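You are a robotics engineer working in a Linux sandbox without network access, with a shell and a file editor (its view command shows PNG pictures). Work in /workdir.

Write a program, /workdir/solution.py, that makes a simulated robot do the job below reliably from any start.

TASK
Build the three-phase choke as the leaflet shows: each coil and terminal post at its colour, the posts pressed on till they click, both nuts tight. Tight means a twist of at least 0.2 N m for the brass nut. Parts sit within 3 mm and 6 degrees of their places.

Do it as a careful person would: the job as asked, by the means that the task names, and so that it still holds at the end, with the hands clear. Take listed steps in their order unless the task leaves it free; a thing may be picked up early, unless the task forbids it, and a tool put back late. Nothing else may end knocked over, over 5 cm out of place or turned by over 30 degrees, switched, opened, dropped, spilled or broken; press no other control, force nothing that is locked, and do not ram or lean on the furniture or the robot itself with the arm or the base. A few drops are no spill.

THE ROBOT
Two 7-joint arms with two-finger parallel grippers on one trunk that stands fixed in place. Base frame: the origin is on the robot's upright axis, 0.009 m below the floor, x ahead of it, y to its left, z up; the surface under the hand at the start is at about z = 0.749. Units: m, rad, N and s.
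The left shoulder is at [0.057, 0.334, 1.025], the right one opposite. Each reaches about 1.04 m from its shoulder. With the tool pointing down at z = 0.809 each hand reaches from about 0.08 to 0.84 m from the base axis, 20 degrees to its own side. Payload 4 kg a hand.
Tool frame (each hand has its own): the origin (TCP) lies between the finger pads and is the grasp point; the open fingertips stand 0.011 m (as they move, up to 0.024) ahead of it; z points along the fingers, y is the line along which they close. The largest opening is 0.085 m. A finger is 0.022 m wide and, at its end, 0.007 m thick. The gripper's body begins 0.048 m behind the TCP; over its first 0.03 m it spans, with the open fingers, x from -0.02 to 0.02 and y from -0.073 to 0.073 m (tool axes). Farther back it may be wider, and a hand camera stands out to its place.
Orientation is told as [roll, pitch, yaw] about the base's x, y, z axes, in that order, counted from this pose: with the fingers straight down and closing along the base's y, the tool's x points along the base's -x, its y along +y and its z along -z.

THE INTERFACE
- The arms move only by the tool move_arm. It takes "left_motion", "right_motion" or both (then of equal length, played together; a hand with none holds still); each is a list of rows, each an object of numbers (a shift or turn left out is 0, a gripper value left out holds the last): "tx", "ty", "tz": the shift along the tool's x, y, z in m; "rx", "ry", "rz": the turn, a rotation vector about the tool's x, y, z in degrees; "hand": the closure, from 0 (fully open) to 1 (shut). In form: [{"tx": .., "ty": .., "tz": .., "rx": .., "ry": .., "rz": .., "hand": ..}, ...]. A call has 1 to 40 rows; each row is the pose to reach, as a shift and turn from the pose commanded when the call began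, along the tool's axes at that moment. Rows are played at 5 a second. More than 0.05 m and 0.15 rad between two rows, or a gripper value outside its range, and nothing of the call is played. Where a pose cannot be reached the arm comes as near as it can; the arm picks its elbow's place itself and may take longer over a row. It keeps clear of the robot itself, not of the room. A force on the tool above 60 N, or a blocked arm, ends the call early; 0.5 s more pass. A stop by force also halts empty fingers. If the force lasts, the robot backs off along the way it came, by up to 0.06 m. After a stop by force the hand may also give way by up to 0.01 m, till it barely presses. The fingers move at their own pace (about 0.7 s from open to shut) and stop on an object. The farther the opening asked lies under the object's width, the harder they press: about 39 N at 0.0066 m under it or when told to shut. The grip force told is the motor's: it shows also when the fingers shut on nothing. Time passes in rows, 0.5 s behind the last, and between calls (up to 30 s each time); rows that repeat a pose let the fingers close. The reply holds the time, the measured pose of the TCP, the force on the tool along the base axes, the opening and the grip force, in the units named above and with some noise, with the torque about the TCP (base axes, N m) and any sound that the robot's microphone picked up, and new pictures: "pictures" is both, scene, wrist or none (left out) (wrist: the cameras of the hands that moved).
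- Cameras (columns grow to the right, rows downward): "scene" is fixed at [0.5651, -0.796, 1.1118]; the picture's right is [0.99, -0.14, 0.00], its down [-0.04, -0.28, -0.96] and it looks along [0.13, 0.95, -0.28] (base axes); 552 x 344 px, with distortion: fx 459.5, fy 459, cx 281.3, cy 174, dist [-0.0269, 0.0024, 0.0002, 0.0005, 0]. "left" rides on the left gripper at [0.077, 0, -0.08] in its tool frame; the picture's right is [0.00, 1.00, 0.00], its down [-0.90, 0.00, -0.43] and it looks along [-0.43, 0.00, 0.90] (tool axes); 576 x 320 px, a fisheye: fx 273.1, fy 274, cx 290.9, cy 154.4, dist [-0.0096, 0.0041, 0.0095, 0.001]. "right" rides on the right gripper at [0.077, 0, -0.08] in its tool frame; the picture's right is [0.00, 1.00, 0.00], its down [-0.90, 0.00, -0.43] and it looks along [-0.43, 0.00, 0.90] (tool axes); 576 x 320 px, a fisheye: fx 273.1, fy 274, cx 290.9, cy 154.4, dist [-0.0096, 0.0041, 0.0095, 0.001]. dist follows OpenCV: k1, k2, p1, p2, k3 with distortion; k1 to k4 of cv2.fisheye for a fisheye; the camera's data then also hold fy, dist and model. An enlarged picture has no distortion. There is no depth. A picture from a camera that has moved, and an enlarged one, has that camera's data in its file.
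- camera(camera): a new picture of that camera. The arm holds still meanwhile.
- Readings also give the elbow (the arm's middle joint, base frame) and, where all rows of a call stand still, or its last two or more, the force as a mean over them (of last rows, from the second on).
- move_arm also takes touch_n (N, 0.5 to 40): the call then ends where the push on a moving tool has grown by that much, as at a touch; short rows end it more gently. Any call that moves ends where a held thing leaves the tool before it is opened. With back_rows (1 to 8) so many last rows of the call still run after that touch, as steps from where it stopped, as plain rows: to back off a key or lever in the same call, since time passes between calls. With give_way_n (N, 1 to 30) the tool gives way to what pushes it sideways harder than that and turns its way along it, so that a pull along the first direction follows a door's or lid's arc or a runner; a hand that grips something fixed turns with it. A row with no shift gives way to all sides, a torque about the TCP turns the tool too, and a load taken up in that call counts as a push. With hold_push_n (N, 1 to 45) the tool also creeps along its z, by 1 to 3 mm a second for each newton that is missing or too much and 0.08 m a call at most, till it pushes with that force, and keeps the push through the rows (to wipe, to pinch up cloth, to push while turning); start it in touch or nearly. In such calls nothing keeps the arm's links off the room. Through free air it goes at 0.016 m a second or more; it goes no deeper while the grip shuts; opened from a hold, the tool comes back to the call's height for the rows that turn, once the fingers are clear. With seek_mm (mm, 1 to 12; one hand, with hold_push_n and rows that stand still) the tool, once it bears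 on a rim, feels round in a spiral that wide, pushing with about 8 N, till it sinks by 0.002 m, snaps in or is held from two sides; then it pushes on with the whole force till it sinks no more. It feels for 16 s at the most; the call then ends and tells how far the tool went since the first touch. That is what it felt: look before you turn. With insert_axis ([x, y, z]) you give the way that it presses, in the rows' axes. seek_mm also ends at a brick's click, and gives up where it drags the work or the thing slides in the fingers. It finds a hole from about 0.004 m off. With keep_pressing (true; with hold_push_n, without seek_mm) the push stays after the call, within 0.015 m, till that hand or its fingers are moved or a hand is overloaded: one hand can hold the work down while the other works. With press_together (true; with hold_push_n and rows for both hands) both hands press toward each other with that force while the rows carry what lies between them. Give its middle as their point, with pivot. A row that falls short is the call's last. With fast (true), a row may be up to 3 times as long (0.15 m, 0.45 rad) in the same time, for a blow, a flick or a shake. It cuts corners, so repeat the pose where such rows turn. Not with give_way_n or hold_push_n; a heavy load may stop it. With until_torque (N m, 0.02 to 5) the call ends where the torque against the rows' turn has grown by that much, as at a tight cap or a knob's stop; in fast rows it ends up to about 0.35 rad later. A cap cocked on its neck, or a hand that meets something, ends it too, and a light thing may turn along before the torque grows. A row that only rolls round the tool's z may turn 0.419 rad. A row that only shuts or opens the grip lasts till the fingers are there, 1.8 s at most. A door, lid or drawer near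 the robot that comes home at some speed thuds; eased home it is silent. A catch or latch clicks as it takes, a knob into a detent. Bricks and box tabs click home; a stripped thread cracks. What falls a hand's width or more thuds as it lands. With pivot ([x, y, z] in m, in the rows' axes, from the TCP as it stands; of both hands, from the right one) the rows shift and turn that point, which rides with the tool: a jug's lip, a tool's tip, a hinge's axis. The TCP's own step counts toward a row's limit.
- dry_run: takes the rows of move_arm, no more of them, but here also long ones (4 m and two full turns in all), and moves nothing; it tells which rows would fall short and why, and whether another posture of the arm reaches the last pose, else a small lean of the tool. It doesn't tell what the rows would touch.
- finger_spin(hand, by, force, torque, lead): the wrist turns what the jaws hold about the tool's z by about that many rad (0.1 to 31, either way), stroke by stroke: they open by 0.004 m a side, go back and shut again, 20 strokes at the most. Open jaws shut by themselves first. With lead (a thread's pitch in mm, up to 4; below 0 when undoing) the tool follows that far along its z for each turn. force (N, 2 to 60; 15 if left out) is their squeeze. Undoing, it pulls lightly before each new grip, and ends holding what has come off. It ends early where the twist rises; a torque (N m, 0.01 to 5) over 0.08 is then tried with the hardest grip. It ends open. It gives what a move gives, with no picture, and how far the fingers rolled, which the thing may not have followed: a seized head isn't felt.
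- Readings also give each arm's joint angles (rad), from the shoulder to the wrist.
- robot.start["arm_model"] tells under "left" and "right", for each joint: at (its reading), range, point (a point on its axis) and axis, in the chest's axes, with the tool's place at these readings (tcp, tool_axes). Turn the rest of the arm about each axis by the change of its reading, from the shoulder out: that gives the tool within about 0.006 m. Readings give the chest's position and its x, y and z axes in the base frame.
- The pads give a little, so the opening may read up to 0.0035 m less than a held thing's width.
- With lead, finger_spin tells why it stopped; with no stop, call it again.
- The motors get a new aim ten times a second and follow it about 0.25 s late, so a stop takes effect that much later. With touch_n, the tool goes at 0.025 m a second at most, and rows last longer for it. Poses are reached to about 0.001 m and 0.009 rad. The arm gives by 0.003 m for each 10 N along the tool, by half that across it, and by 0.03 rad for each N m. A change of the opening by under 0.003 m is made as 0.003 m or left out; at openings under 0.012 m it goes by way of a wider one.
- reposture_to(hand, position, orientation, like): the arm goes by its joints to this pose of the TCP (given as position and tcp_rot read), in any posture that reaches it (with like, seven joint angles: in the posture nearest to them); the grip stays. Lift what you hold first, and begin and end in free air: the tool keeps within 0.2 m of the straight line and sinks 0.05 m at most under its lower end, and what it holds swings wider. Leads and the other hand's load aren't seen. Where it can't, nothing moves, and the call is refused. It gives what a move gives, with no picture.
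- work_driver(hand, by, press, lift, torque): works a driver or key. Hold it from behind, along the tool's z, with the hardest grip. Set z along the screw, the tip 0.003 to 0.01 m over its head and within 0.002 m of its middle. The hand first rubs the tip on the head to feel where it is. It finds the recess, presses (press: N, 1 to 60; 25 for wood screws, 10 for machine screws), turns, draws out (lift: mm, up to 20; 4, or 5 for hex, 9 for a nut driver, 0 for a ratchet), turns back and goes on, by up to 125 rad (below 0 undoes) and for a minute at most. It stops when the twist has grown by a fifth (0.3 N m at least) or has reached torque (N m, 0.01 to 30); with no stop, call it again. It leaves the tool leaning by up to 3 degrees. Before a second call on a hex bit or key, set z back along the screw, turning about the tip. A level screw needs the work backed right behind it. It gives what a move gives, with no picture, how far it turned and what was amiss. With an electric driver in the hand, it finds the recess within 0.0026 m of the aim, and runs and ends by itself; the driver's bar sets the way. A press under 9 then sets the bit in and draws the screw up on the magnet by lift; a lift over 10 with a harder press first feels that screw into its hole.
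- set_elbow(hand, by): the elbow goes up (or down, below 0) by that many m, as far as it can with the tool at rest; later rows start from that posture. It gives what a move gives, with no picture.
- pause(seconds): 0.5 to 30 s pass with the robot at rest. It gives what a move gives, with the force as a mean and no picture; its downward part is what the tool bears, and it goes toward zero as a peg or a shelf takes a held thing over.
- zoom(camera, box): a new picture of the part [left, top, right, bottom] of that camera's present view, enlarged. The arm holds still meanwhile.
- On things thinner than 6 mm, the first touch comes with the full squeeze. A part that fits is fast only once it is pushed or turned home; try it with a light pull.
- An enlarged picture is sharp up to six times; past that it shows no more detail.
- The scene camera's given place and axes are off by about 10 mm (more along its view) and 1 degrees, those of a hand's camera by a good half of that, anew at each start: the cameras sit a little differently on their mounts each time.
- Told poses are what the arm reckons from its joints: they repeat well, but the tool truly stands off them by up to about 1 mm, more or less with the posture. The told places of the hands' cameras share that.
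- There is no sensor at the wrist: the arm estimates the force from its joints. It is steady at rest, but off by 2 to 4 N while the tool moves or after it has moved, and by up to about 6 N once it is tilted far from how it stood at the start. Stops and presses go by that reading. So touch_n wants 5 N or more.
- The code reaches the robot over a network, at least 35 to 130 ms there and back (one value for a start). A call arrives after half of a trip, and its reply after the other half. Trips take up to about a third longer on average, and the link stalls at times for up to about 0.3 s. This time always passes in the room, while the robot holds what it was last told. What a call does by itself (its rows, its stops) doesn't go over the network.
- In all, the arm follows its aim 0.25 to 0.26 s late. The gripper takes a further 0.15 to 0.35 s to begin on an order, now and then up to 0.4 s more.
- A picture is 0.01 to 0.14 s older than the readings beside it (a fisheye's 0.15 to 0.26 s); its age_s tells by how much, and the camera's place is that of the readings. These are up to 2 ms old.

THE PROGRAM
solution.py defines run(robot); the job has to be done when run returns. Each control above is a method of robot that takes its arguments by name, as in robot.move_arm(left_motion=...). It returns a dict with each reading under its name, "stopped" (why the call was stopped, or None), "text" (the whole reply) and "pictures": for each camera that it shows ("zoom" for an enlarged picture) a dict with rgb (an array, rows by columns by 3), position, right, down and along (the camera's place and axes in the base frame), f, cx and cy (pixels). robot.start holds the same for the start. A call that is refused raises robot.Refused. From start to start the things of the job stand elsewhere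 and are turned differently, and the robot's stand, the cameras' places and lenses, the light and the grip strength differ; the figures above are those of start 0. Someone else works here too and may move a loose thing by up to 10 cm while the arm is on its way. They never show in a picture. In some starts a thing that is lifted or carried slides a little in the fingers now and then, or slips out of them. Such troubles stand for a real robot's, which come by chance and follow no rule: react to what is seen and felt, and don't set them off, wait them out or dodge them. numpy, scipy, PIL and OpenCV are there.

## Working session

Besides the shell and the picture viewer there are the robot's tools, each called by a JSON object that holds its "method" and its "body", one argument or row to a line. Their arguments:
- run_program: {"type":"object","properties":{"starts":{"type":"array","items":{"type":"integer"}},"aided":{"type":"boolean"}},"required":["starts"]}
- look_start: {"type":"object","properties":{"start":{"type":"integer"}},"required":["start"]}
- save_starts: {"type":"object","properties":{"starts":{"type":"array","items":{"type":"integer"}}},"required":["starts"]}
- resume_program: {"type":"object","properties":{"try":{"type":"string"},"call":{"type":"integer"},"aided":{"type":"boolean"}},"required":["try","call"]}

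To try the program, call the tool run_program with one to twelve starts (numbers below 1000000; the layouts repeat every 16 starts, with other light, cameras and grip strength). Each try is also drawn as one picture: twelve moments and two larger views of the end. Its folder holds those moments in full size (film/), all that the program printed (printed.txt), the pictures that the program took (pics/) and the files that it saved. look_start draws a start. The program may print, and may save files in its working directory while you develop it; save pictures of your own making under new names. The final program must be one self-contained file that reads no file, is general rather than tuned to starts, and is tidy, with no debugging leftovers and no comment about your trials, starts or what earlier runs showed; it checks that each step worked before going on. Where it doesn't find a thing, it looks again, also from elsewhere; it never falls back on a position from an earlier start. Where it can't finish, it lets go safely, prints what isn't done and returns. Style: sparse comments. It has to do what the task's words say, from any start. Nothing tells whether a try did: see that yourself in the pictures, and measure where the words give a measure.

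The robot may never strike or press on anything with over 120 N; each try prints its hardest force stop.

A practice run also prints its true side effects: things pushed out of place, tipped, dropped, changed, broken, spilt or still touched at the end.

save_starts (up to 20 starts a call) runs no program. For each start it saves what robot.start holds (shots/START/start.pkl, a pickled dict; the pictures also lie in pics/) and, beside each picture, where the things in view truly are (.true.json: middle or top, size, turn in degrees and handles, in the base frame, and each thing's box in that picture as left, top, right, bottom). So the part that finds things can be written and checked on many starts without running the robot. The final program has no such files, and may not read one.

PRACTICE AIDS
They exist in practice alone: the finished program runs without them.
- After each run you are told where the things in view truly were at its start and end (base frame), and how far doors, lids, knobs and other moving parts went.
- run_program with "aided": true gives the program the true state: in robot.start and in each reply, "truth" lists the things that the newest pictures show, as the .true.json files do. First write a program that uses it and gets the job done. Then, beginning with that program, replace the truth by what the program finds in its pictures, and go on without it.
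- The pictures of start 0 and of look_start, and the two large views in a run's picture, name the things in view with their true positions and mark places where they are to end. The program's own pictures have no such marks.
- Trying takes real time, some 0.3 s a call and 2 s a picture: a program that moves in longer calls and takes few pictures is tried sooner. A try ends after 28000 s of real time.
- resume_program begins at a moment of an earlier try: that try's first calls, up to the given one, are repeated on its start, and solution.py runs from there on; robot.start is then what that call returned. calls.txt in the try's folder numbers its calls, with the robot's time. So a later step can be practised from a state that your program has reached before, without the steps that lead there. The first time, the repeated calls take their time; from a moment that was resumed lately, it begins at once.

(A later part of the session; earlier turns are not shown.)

```bash
cd /workdir && wc -l dev/*.py && cat dev/build.py dev/geo.py
```

```text
  212 dev/arm.py
   11 dev/build.py
   28 dev/dbg.py
  170 dev/geo.py
  245 dev/hands.py
  125 dev/job.py
   40 dev/m1.py
   45 dev/m2.py
   17 dev/m3.py
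   22 dev/m4.py
   54 dev/m5.py
   67 dev/meas.py
   73 dev/off.py
   18 dev/p_survey.py
  184 dev/parts.py
   42 dev/probe_base.py
  244 dev/vision.py
  185 dev/world.py
 1782 total
import sys,re
final='final' in sys.argv
extra=[a for a in sys.argv[1:] if a!='final']
mods=['geo','parts','vision','arm','world','hands','job']+extra+([] if final else ['dbg'])
out=''
for m in mods:
    s=open(f'/workdir/dev/{m}.py').read()
    s=re.sub(r'^from (geo|parts|vision|arm|world|hands|job) import \*\n+','',s,flags=re.M)
    if final: s=re.sub(r'^.*#dbg\n','',s,flags=re.M)
    out+=s.rstrip('\n')+'\n\n\n'
open('/workdir/solution.py','w').write(out.rstrip('\n')+'\n')
from collections import namedtuple
from functools import cached_property, lru_cache
from itertools import islice, product

import cv2
import numpy as np
from scipy.ndimage import maximum_filter1d
from scipy.spatial.transform import Rotation

MM = 0.001
UP = np.array([0.0, 0.0, 1.0])


# ---------------------------------------------------------------- poses

def pose(shift=(0, 0, 0), turn=None):
    out = np.eye(4)
    out[:3, 3] = shift
    if turn is not None:
        turn = np.asarray(turn, float)
        out[:3, :3] = turn if turn.ndim == 2 else Rotation.from_rotvec(turn).as_matrix()
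    return out


def flat(x, y, z, yaw=0.0):
    return pose((x, y, z), (0, 0, yaw))


def inverse(frame):
    return pose(-frame[:3, :3].T @ frame[:3, 3], frame[:3, :3].T)


def place(frame, points):
    return np.asarray(points, float) @ frame[:3, :3].T + frame[:3, 3]


def shifted(frame, shift):
    return pose(frame[:3, 3] + shift, frame[:3, :3])


def turn_of(frame):
    return Rotation.from_matrix(frame[:3, :3]).as_rotvec()


def yaw_of(frame):
    return float(np.arctan2(frame[1, 0], frame[0, 0]))


def tilt_of(frame):
    return float(np.arccos(np.clip(frame[2, 2], -1, 1)))


def wrap(angle, period=2 * np.pi):
    return (angle + period / 2) % period - period / 2


def length(vector):
    return float(np.linalg.norm(vector))


def unit(vectors):
    return vectors / np.maximum(np.linalg.norm(vectors, axis=-1, keepdims=True), 1e-12)


# ---------------------------------------------------------------- shapes

class Shape:
    """Edges to match in pictures, patches of one colour, and convex solids. Built in mm."""

    def __init__(self, step=2.0):
        self.step = step
        self.points, self.tangents = np.zeros((0, 3)), np.zeros((0, 3))
        self.radii, self.trust = np.zeros(0), np.zeros(0)
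        self.boxes, self.drums, self.patches = [], [], []

    def add(self, points, tangents, trust, radius=0.0):
        count = len(points)
        self.points = np.vstack([self.points, points * MM])
        self.tangents = np.vstack([self.tangents, np.broadcast_to(tangents, (count, 3))])
        self.radii = np.r_[self.radii, np.full(count, radius * MM)]
        self.trust = np.r_[self.trust, np.full(count, trust)]

    def line(self, a, b, trust=1.0, radius=0.0):
        a, b = np.array(a, float), np.array(b, float)
        count = max(1, round(length(b - a) / self.step))
        share = (np.arange(count)[:, None] + 0.5) / count
        self.add(a + share * (b - a), unit(b - a), trust, radius)

    def ring(self, x, z, radius, trust=1.0):
        count = max(12, round(2 * np.pi * radius / self.step))
        angle = np.arange(count) * 2 * np.pi / count
        cos, sin = np.cos(angle), np.sin(angle)
        self.add(np.c_[x + radius * cos, radius * sin, np.full(count, z)], np.c_[-sin, cos, 0 * cos], trust)

    def frame(self, x, y, z, half_x, half_y, corner=0.0, trust=1.0):
        for side in (-1, 1):
            self.line((x - half_x + corner, y + side * half_y, z), (x + half_x - corner, y + side * half_y, z), trust)
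            self.line((x + side * half_x, y - half_y + corner, z), (x + side * half_x, y + half_y - corner, z), trust)

    def patch(self, points):
        self.patches.append(np.array(points, float) * MM)

    def box(self, x, y, low, high, half_x, half_y):
        self.boxes.append(np.array([[x - half_x, y - half_y, low], [x + half_x, y + half_y, high]]) * MM)

    def plate(self, low, high, half_x, half_y, corner):
        self.box(0, 0, low, high, half_x, half_y - corner)
        self.box(0, 0, low, high, half_x - corner, half_y)

    def drum(self, x, low, high, radius, trust=1.0):
        self.drums.append(np.array([x, low, high, radius]) * MM)
        if trust:
            for side in (-1, 1):
                self.line((x, 0, low), (x, 0, high), trust, side * radius)

    def include(self, other, shift):
        self.add(other.points / MM + shift, other.tangents, other.trust)
        self.boxes += [box + np.multiply(shift, MM) for box in other.boxes]
        self.patches = [np.vstack(self.patches + [other.patches[0] + np.multiply(shift, MM)])]

    def hulls(self):
        """Each solid's corners."""
        angle = np.arange(12) * np.pi / 6
        return ([np.array(list(product(*box.T))) for box in self.boxes]
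                + [np.vstack([np.c_[x + radius * np.cos(angle), radius * np.sin(angle), 0 * angle + z] for z in (low, high)])
                   for x, low, high, radius in self.drums])

    @cached_property
    def skin(self):
        """Points all over the solids' faces."""
        points = []
        for low, high in self.boxes:
            grid = np.array(list(product(*(np.linspace(a, b, int((b - a) / 0.008) + 2) for a, b in zip(low, high)))))
            points.append(grid[(np.isclose(grid, low) | np.isclose(grid, high)).any(1)])
        for x, low, high, radius in self.drums:
            for angle in np.linspace(0, 2 * np.pi, max(8, int(radius / 0.002)), endpoint=False):
                points.append([(x + radius * np.cos(angle), radius * np.sin(angle), z)
                               for z in np.linspace(low, high, int((high - low) / 0.012) + 2)])
        return np.vstack(points)

    def edge_points(self, eye):
        """The samples, with those on a drum's axis moved out to its outline as seen from the eye."""
        points = self.points.copy()
        limb = self.radii != 0
        way = eye[:2] - points[limb, :2]
        radius = self.radii[limb, None]
        sine = np.minimum(np.abs(radius) / np.maximum(np.linalg.norm(way, axis=1, keepdims=True), 1e-9), 1)
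        way = unit(way)
        points[limb, :2] += np.abs(radius) * sine * way + radius * np.sqrt(1 - sine ** 2) * way[:, ::-1] * (-1, 1)
        return points

    def hides(self, eye, points, grow=-0.08 * MM):
        rays = points - eye
        rays = np.where(np.abs(rays) < 1e-9, 1e-9, rays)
        hidden = np.zeros(len(points), bool)
        for low, high in self.boxes:
            a, b = (low - grow - eye) / rays, (high + grow - eye) / rays
            enter, leave = np.minimum(a, b).max(1), np.maximum(a, b).min(1)
            hidden |= np.maximum(enter, 0) < np.minimum(leave, 1)
        for x, low, high, radius in self.drums:
            start = eye[:2] - (x, 0)
            square = (rays[:, :2] ** 2).sum(1)
            middle = -(rays[:, :2] @ start) / square
            half = middle ** 2 - (start @ start - (radius + grow) ** 2) / square
            root = np.sqrt(np.maximum(half, 0))
            a, b = (low - grow - eye[2]) / rays[:, 2], (high + grow - eye[2]) / rays[:, 2]
            enter = np.maximum(np.maximum(middle - root, np.minimum(a, b)), 0)
            leave = np.minimum(np.minimum(middle + root, np.maximum(a, b)), 1)
            hidden |= (half > 0) & (enter < leave)
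        return hidden
```

```bash
cd /workdir && cat dev/parts.py dev/arm.py
```

```text
from geo import *

# ---------------------------------------------------------------- the kit, in mm, z = 0 under each part

ROD_X, LEG_X, PIN_X = 85.0, 50.0, 36.0
FLOOR_Z, WALL_Z, LEG_Z, YOKE_Z, BAR_Z, ROD_Z = 4.8, 24.8, 84.8, 104.8, 108.8, 126.0
BAR_LIP, BAR_TOP, PIN_HEIGHT = 8.8, 12.8, 8.0
RACK_FLOOR, RACK_PITCH, STAND_PITCH = 6.0, 44.0, 52.0


def foot_shape():
    shape = Shape(2.5)
    shape.plate(0.8, FLOOR_Z - 0.4, 98, 42, 4)
    shape.frame(0, 0, FLOOR_Z, 97.6, 41.6, 5, 0.7)
    for side in (-1, 1):
        shape.box(0, side * 17.7, 1, WALL_Z, 70, 1.5)
        shape.box(side * 62.7, 0, 1, 18.8, 1.5, 16)
        for y in (16.2, 19.2):
            shape.line((-66, side * y, WALL_Z), (66, side * y, WALL_Z), 0.4)
        for x in (61.2, 64.2):
            shape.line((side * x, -12, 18.8), (side * x, 12, 18.8), 0.4)
        shape.drum(side * ROD_X, FLOOR_Z, 99, 3.9, 0.7)
        shape.drum(side * ROD_X, 99, ROD_Z - 1.5, 3.8, 0.3)
        shape.ring(side * ROD_X, ROD_Z, 3.0)
    for x in (-LEG_X, 0, LEG_X):
        shape.frame(x, -35, FLOOR_Z + 0.2, 17, 5, 2)
        shape.patch([(x + dx, -35 + dy, FLOOR_Z) for dx in range(-12, 13, 4) for dy in (-2, 2)])
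    return shape


def sleeve_shape():
    shape = Shape(1.5)
    shape.drum(0, 0.4, 97.6, 7.5)
    for z, rim in ((0, 0.4), (98, 97.6)):
        shape.ring(0, z, 4.75)
        shape.ring(0, rim, 7.45)
    shape.patch([(7.5 * np.cos(a), 7.5 * np.sin(a), z) for a in range(7) for z in (40, 60, 80)])
    return shape


def pack_shape(half=5.0):
    shape = Shape(2.5)
    shape.box(0, 0, 0, 20, 60, half)
    shape.frame(0, 0, 0, 60, half)
    for x in (-LEG_X, 0, LEG_X):
        shape.box(x, 0, 10, 80, 10, half)
        shape.frame(x, 0, 80, 10, half)
    for y in (-half, half):
        for x in (-60, -40, -10, 10, 40, 60):
            shape.line((x, y, 0 if abs(x) == 60 else 20), (x, y, 80), 0.7)
        for side in (-1, 1):
            shape.line((side * 11, y, 20), (side * 39, y, 20), 0.7)
    shape.patch([(x, y, z) for x in (-LEG_X, 0, LEG_X) for y in (-half, half) for z in (35, 55, 75)])
    return shape


def coil_shape():
    shape = Shape(2.0)
    for z, trust in ((0.3, 1), (2, 0.3), (54, 1), (56, 0.6)):
        shape.frame(0, 0, z, 23, 28.1, 5, trust)
    for z in (0.3, 56):
        shape.frame(0, 0, z, 11, 16, 1)
    for z in (15.7, 40.4):
        shape.frame(0, 0, z, 22.6, 27.6, 8, 0.5)
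    shape.plate(0.3, 2, 23, 28.1, 4)
    shape.plate(54, 56, 23, 28.1, 4)
    shape.plate(1, 55, 22.6, 27.6, 5)
    for i, j in product((-1, 1), repeat=2):
        for x, y in ((22.6, 20.6), (15.6, 27.6)):
            shape.line((i * x, j * y, 18), (i * x, j * y, 38), 0.2)
    shape.patch([point for side in (-1, 1) for t in (-10, 0, 10) for z in (22, 28, 34)
                 for point in ((side * 22.7, t, z), (t, side * 27.7, z))])
    return shape


def yoke_shape():
    shape = Shape(2.0)
    shape.box(0, 0, 0, 20, 60, 15)
    for z in (0, 20):
        shape.frame(0, 0, z, 60, 15)
    for x in (-60, 60):
        for y in (-15, 15):
            shape.line((x, y, 0), (x, y, 20))
    shape.patch([(x, y, z) for x in range(-50, 51, 20) for y, z in ((0, 0), (0, 20), (-15, 10), (15, 10))])
    return shape


def bar_shape():
    shape = Shape(2.0)
    shape.plate(BAR_LIP, BAR_TOP - 0.4, 98, 19, 3)
    shape.frame(0, 0, BAR_TOP, 97.6, 18.6, 4, 0.7)
    shape.frame(0, 0, BAR_LIP, 98, 19, 4, 0.2)
    for side in (-1, 1):
        shape.box(0, side * 17.6, 0, BAR_LIP + 1, 61.5, 1.4)
        shape.line((-60, side * 19, 0), (60, side * 19, 0), 0.2)
        shape.ring(side * ROD_X, BAR_TOP, 4.87, 0.7)
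        shape.ring(side * ROD_X, BAR_LIP, 4.87, 0.7)
    for x in (-PIN_X, 0, PIN_X):
        shape.ring(x, BAR_TOP + 0.15, 13)
        shape.drum(x, BAR_TOP, BAR_TOP + 7, 3, 0.5)
        shape.ring(x, BAR_TOP + PIN_HEIGHT, 2, 0.3)
        shape.patch([(x + 10 * np.cos(a / 2), 10 * np.sin(a / 2), BAR_TOP) for a in range(13)])
    return shape


def nut_shape():
    shape = Shape(1.0)
    shape.drum(0, 4, 15.8, 12.65)
    shape.drum(0, 0.1, 5, 8, 0)
    for z, radius, trust in ((16, 4.3, 1), (15.8, 12.6, 0.7), (4, 12.6, 0.4), (0, 7.95, 0.4), (0, 4.3, 1)):
        shape.ring(0, z, radius, trust)
    shape.patch([(r * np.cos(a), r * np.sin(a), z) for a in range(7) for r, z in ((9, 16), (12.7, 10), (10, 4))])
    return shape


def post_shape():
    shape = Shape(1.0)
    shape.drum(0, 0.3, 18.3, 10)
    shape.drum(0, 18, 19.9, 8.7, 0)
    shape.drum(0, 20, 29.3, 2.4, 0.7)
    for z, radius, trust in ((0.3, 9.95, 1), (18.3, 9.97, 0.7), (20, 8.72, 0.4)):
        shape.ring(0, z, radius, trust)
    shape.patch([(r * np.cos(a / 2), r * np.sin(a / 2), z) for a in range(13) for r, z in ((10, 6), (10, 14), (6.5, 20))])
    return shape


def block_shape(half_x, half_y, height):
    shape = Shape(4.0)
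    shape.plate(0, height, half_x, half_y, 3)
    shape.frame(0, 0, height, half_x, half_y, 6)
    return shape


def rack_shape():
    shape = block_shape(70, 62.4, 20)
    for y in (-RACK_PITCH, 0, RACK_PITCH):
        shape.include(pack_shape(), (0, y, RACK_FLOOR))
    return shape


def tip_depth(width):
    """How far the fingertips stand ahead of the TCP at this opening."""
    return np.sqrt(0.05715 ** 2 - (width / 2 - 0.0057) ** 2) - 0.03267


def pads_shape(width):
    """The outline that the two finger pads show to the hand's own camera."""
    shape = Shape(1.2)
    tip, corner = tip_depth(width) / MM, 5.07
    for side in (-1, 1):
        y = side * (width / MM + 0.15) / 2
        shape.line((-11, y, tip - 36.5), (-11, y, tip - corner))
        shape.line((corner - 11, y, tip), (11 - corner, y, tip))
        for way, first in ((-1, 5), (1, 50)):
            angle = np.radians(np.arange(first, 90, 12.0))
            cos, sin = np.cos(angle), np.sin(angle)
            shape.add(np.c_[way * (11 - corner + corner * cos), 0 * cos + y, tip - corner + corner * sin],
                      np.c_[-way * sin, 0 * cos, cos], 1.0)
        angle = np.arctan2(65, 77 + tip)
        x, z = 11 - corner + corner * np.cos(angle), tip - corner + corner * np.sin(angle)
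        shape.line((x, y + side * 1.5, z), (x, y + side * 6, z))
        shape.line((11, y + side * 6.55, tip - corner - 4), (11, y + side * 6.55, tip - corner))
        shape.line((-11, y + side * 0.7, tip - 37.5), (-11, y + side * 3.5, tip - 37.5))
    return shape


@lru_cache(None)
def hand_shape(width, camera=False):
    """Boxes round the fingers and the gripper's body, in the tool frame."""
    shape = Shape()
    tip, gap = tip_depth(width) / MM, width / MM / 2
    for side in (-1, 1):
        shape.box(0, side * (gap + 3.5), tip - 38, tip, 11, 3.5)
        shape.box(0, side * (gap + 9), tip - 20, tip - 5, 7.5, 3)
        shape.box(0, side * (gap + 11), tip - 40, tip - 20, 7.5, 5)
        shape.box(0, side * (gap + 12), tip - 55, tip - 37, 19.5, 11)
        shape.box(0, side * (gap + 16), -50, tip - 49, 19.5, 17)
    shape.box(0, 0, -90, -48, 20, 58 + 0.36 * gap)
    if camera:
        shape.box(83, 0, -118, -80, 19, 14)
    shape.box(0, 0, -118, -88, 53, 12)
    shape.drum(0, -135, -72, 39, 0)
    shape.drum(0, -300, -135, 55, 0)
    return shape
from vision import *

# ---------------------------------------------------------------- the arms

DOWNWARD = np.diag([-1.0, 1.0, -1.0])
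UPPER_ARM, FOREARM, WRIST_TO_TCP = 0.4208, 0.3144, 0.3095
LONGEST_REACH = 0.727
WIDEST = 0.085
POSTURES = {"left": [-0.35, 0.45, -0.85, 1.5, 0.33, 1.35, 2.6], "right": [-0.3, 0.45, -0.85, 1.5, 0.33, 1.35, 2.6]}


class Trouble(Exception):
    """A step did not work out."""


def tool_pose(position, heading=0.0, lean=0.0):
    """Fingers down and leaning ahead by lean; at heading 0 they close along y, with the camera on the robot's side."""
    return pose(position, Rotation.from_euler("yz", (-lean, heading)).as_matrix() @ DOWNWARD)


def closure(width):
    return float(np.interp(width, (0, 0.0171, 0.0428, 0.065, WIDEST), (1, 0.8, 0.5, 0.24, 0)))


class Arm:
    def __init__(self, robot, name):
        self.robot, self.name = robot, name
        self.side = 1 if name == "left" else -1
        start = robot.start
        self.shoulder = np.add(start["chest position"], start["arm_model"][name]["point"][1])
        self.shoulder[:2] = np.add(start["chest position"], start["arm_model"][name]["point"][0])[:2]
        self.read(start)
        self.lens = start["pictures"][name]
        self.told_mount = self.mount = inverse(self.tool) @ self.told_camera(self.lens)
        self.aim, self.doubt = self.tool, np.diag([0.002 ** 2] * 3 + [0.01 ** 2] * 3)

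    @staticmethod
    def told_camera(picture):
        axes = np.c_[picture["right"], picture["down"], picture["along"]]
        return pose(picture["position"], Rotation.from_matrix(axes).as_matrix())

    def read(self, reply):
        self.reply = reply
        self.tool = pose(reply[self.name + "_position"],
                         Rotation.from_euler("xyz", reply[self.name + "_tcp_rot"]).as_matrix() @ DOWNWARD)
        self.width = float(reply[self.name + "_grip_width"])
        self.force = np.array(reply[self.name + "_force"], float)
        self.joints = np.array(reply[self.name + "_joint angles"], float)

    def lose_aim(self):
        self.aim, self.doubt = self.tool, np.diag([0.004 ** 2] * 3 + [0.015 ** 2] * 3)

    def trim_aim(self):
        """In free air the reading scatters round the commanded pose: filter it into the estimate of that pose."""
        gain = self.doubt @ np.linalg.inv(self.doubt + np.diag([0.00035 ** 2] * 3 + [0.005 ** 2] * 3))
        step = gain @ np.r_[self.tool[:3, 3] - self.aim[:3, 3], turn_of(self.tool @ inverse(self.aim))]
        self.aim = pose(self.aim[:3, 3] + step[:3], pose(turn=step[3:])[:3, :3] @ self.aim[:3, :3])
        self.doubt = self.doubt - gain @ self.doubt + np.diag([0.00006 ** 2] * 3 + [0.0003 ** 2] * 3)

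    def play(self, frames, width=None, **options):
        """Go through these tool poses, one a row. Gives why the arm stopped early, or None."""
        for first in range(0, len(frames), 40):
            batch, rows = frames[first:first + 40], []
            for frame in batch:
                step = inverse(self.aim) @ frame
                values = np.round(np.r_[step[:3, 3], np.degrees(turn_of(step))], 6).tolist()
                rows.append(dict(zip(("tx", "ty", "tz", "rx", "ry", "rz"), values)))
                if width is not None:
                    rows[-1]["hand"] = closure(width)
            self.read(self.robot.move_arm(**{self.name + "_motion": rows}, **options))
            stop = self.reply["stopped"] or ("out of reach" if "out of reach" in self.reply["text"] else None)
            way = batch[-1][:3, 3] - self.aim[:3, 3]
            carry = np.eye(6)
            carry[:3, 3:] = np.cross(way, np.eye(3))
            self.doubt = carry @ self.doubt @ carry.T
            if "hold_push_n" in options or "give_way_n" in options or (stop and "row's line" not in stop):
                self.lose_aim()
            elif stop:
                self.aim = shifted(self.aim, unit(way) * (unit(way) @ (self.tool - self.aim)[:3, 3]))
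                self.doubt[:3, :3] += 0.0006 ** 2 * np.outer(unit(way), unit(way))
            else:
                self.aim = batch[-1]
            if stop:
                return stop
        return None

    def heading(self, frame):
        """A pose's turn about the upright, counted within the wrist's range, and the lean that remains."""
        turn = frame[:3, :3] @ DOWNWARD
        middle = 2.1 * self.side
        heading = middle + wrap(np.arctan2(turn[1, 0] - turn[0, 1], turn[0, 0] + turn[1, 1]) - middle)
        return heading, turn_of(pose(turn=turn) @ flat(0, 0, 0, -heading))

    def between(self, start, end, step=0.03):
        (heading_a, lean_a), (heading_b, lean_b) = self.heading(start), self.heading(end)
        way = (end - start)[:3, 3]
        turn = np.hypot(heading_b - heading_a, length(lean_b - lean_a))
        count = max(1, int(np.ceil(max(length(way) / step, turn / 0.115) - 1e-6)))
        return [pose(start[:3, 3] + share * way, lean_a + share * (lean_b - lean_a))
                @ tool_pose((0, 0, 0), heading_a + share * (heading_b - heading_a))
                for share in np.arange(1, count + 1) / count]

    def glide(self, frames, width=None):
        """Move through free air and come to rest."""
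        stop = self.play(frames + frames[-1:], width)
        if stop:
            raise Trouble(f"the {self.name} arm stopped: {stop}")
        self.trim_aim()

    def go(self, frame, width=None, step=0.03):
        self.glide(self.between(self.aim, frame, step), width)

    def shift(self, way, step=0.01):
        self.go(shifted(self.aim, way), None, step)

    def settle(self, frame, point=(0, 0, 0)):
        """Take this pose as truly as the arm can, above all at one point of the tool frame."""
        self.go(frame, None, 0.012)
        for _ in range(3):
            error = turn_of(frame @ inverse(self.tool))
            note("    settle", np.round(error * 1e3, 1), np.round((frame - self.tool)[:3, 3] * 1e3, 2))  #dbg
            if length(error) < 0.0045:
                break
            self.go(pose(frame[:3, 3], pose(turn=error)[:3, :3] @ self.aim[:3, :3]))
        self.shift(place(frame, point) - self.aim[:3, 3] - self.tool[:3, :3] @ point)

    def feel(self, *legs, force=7.0):
        """Shift the tool along legs (way, step) until it touches something. Gives whether it did."""
        frames = [self.aim]
        for way, step in legs:
            frames += self.between(frames[-1], shifted(frames[-1], way), step)
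        stop = self.play(frames[1:] + frames[-1:], touch_n=force)
        if stop and "force" not in stop:
            raise Trouble(f"the {self.name} arm stopped: {stop}")
        return stop is not None

    def sink(self, height, careful=0.0, force=7.0):
        """Feel down to this height of the tool, slowly over the first careful metres and the last few mm."""
        depth = self.aim[2, 3] - height
        first = min(careful, depth)
        middle = max(depth - first - 0.008, 0)
        legs = ((first, 0.0012), (middle, 0.004), (depth - first - middle, 0.0012))
        return self.feel(*((-UP * way, step) for way, step in legs if way > 0), force=force)

    def set_width(self, width):
        self.play([self.aim] * 3, width)

    def pulled_in(self, frame):
        """This pose, drawn level towards the shoulder until the arm is long enough."""
        span = frame[:3, 3] - WRIST_TO_TCP * frame[:3, 2] - self.shoulder
        excess = length(span[:2]) - np.sqrt(max(LONGEST_REACH ** 2 - span[2] ** 2, 0.01))
        return shifted(frame, np.r_[-max(excess, 0) * unit(span[:2]), 0])

    def strain(self, frame):
        """0 for an easy pose, growing towards the joints' ends, infinite beyond them."""
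        span = frame[:3, 3] - WRIST_TO_TCP * frame[:3, 2] - self.shoulder
        reach = length(span)
        if not 0.27 < reach <= LONGEST_REACH + 1e-6:
            return np.inf
        line = span / reach
        outward = unit(np.cross(UP, line))
        along = (UPPER_ARM ** 2 - FOREARM ** 2 + reach ** 2) / (2 * reach)
        bow = np.cos(0.35) * np.cross(line, outward) + np.sin(0.35) * self.side * outward
        forearm = unit(span - along * line - np.sqrt(UPPER_ARM ** 2 - along ** 2) * bow)
        hinge = unit(np.cross(forearm, frame[:3, 2]))
        twist = np.arccos(np.clip(hinge @ np.cross(bow, line), -1, 1))
        bend = np.arccos(np.clip(forearm @ frame[:3, 2], -1, 1))
        roll = wrap(np.pi + self.side * np.arctan2(hinge @ frame[:3, 0], hinge @ frame[:3, 1]) - 1) + 1
        if not (0.25 < bend < 2.0 and twist < 2.0 and -1.5 < roll < 3.2):
            return np.inf
        return float(max(reach - 0.69, 0) * 15 + max(0.5 - bend, 0) * 2 + max(roll - 2.8, 0) * 2 + max(twist - 1.2, 0))

    def unwind(self, frame):
        """Take the usual posture, elbow up and out, at this pose."""
        angles = Rotation.from_matrix(frame[:3, :3] @ DOWNWARD).as_euler("xyz")
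        self.read(self.robot.reposture_to(hand=self.name, position=frame[:3, 3].tolist(),
                                          orientation=angles.tolist(), like=POSTURES[self.name]))
        self.lose_aim()

    def vantage(self, point, distance, aside=0.0):
        """The most upright pose from which the camera sees a point from this distance, clear of the fingers."""
        way = point - self.shoulder
        heading = np.arctan2(way[1], way[0]) * 0.5 + self.side * aside
        for lean in np.arange(0, 1.0, 0.05):
            frame = tool_pose((0, 0, 0), heading, lean)
            frame[:3, 3] = point - place(frame @ self.mount, (0, -0.17 * distance, distance))
            if self.strain(frame) < 0.6:
                break
        return self.pulled_in(frame)

    def look(self, points):
        """An enlarged picture that takes in these points of the base frame."""
        seen = place(inverse(self.tool @ self.mount), points)
        angle = np.arctan2(np.linalg.norm(seen[:, :2], axis=1), seen[:, 2])
        pixels = unit(seen[:, :2]) * angle[:, None] * self.lens["f"] + (self.lens["cx"], self.lens["cy"])
        size = np.array(self.lens["rgb"].shape[1::-1])
        low, high = np.clip(pixels.min(0), 0, size), np.clip(pixels.max(0), 0, size)
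        half = max((high - low).max() / 2, 24)
        middle = np.clip((low + high) / 2, 24, size - 24)
        box = np.r_[np.maximum(middle - half, 0), np.minimum(middle + half, size)]
        picture = self.robot.zoom(camera=self.name, box=[int(edge) for edge in box])["pictures"]["zoom"]
        return View(picture, self.told_camera(picture) @ inverse(self.told_mount), self.mount, self.width)

    def calibrate(self):
        """Find how the camera truly sits on the hand. Gives whether the fingers were clearly seen."""
        self.mount, views = self.told_mount, []
        for width, spots in ((WIDEST, (-0.043, 0.043)), (0.03, (0,))):
            self.play([self.aim] * 4, width)
            for y in spots:
                views.append(self.look(place(self.tool, lattice((0.022, 0.022, 0), 0.022) * (1, 1.4, 1) + (0, y, -0.002))))
        score, self.mount = fit_mount(views)
        return score > 0.7
```

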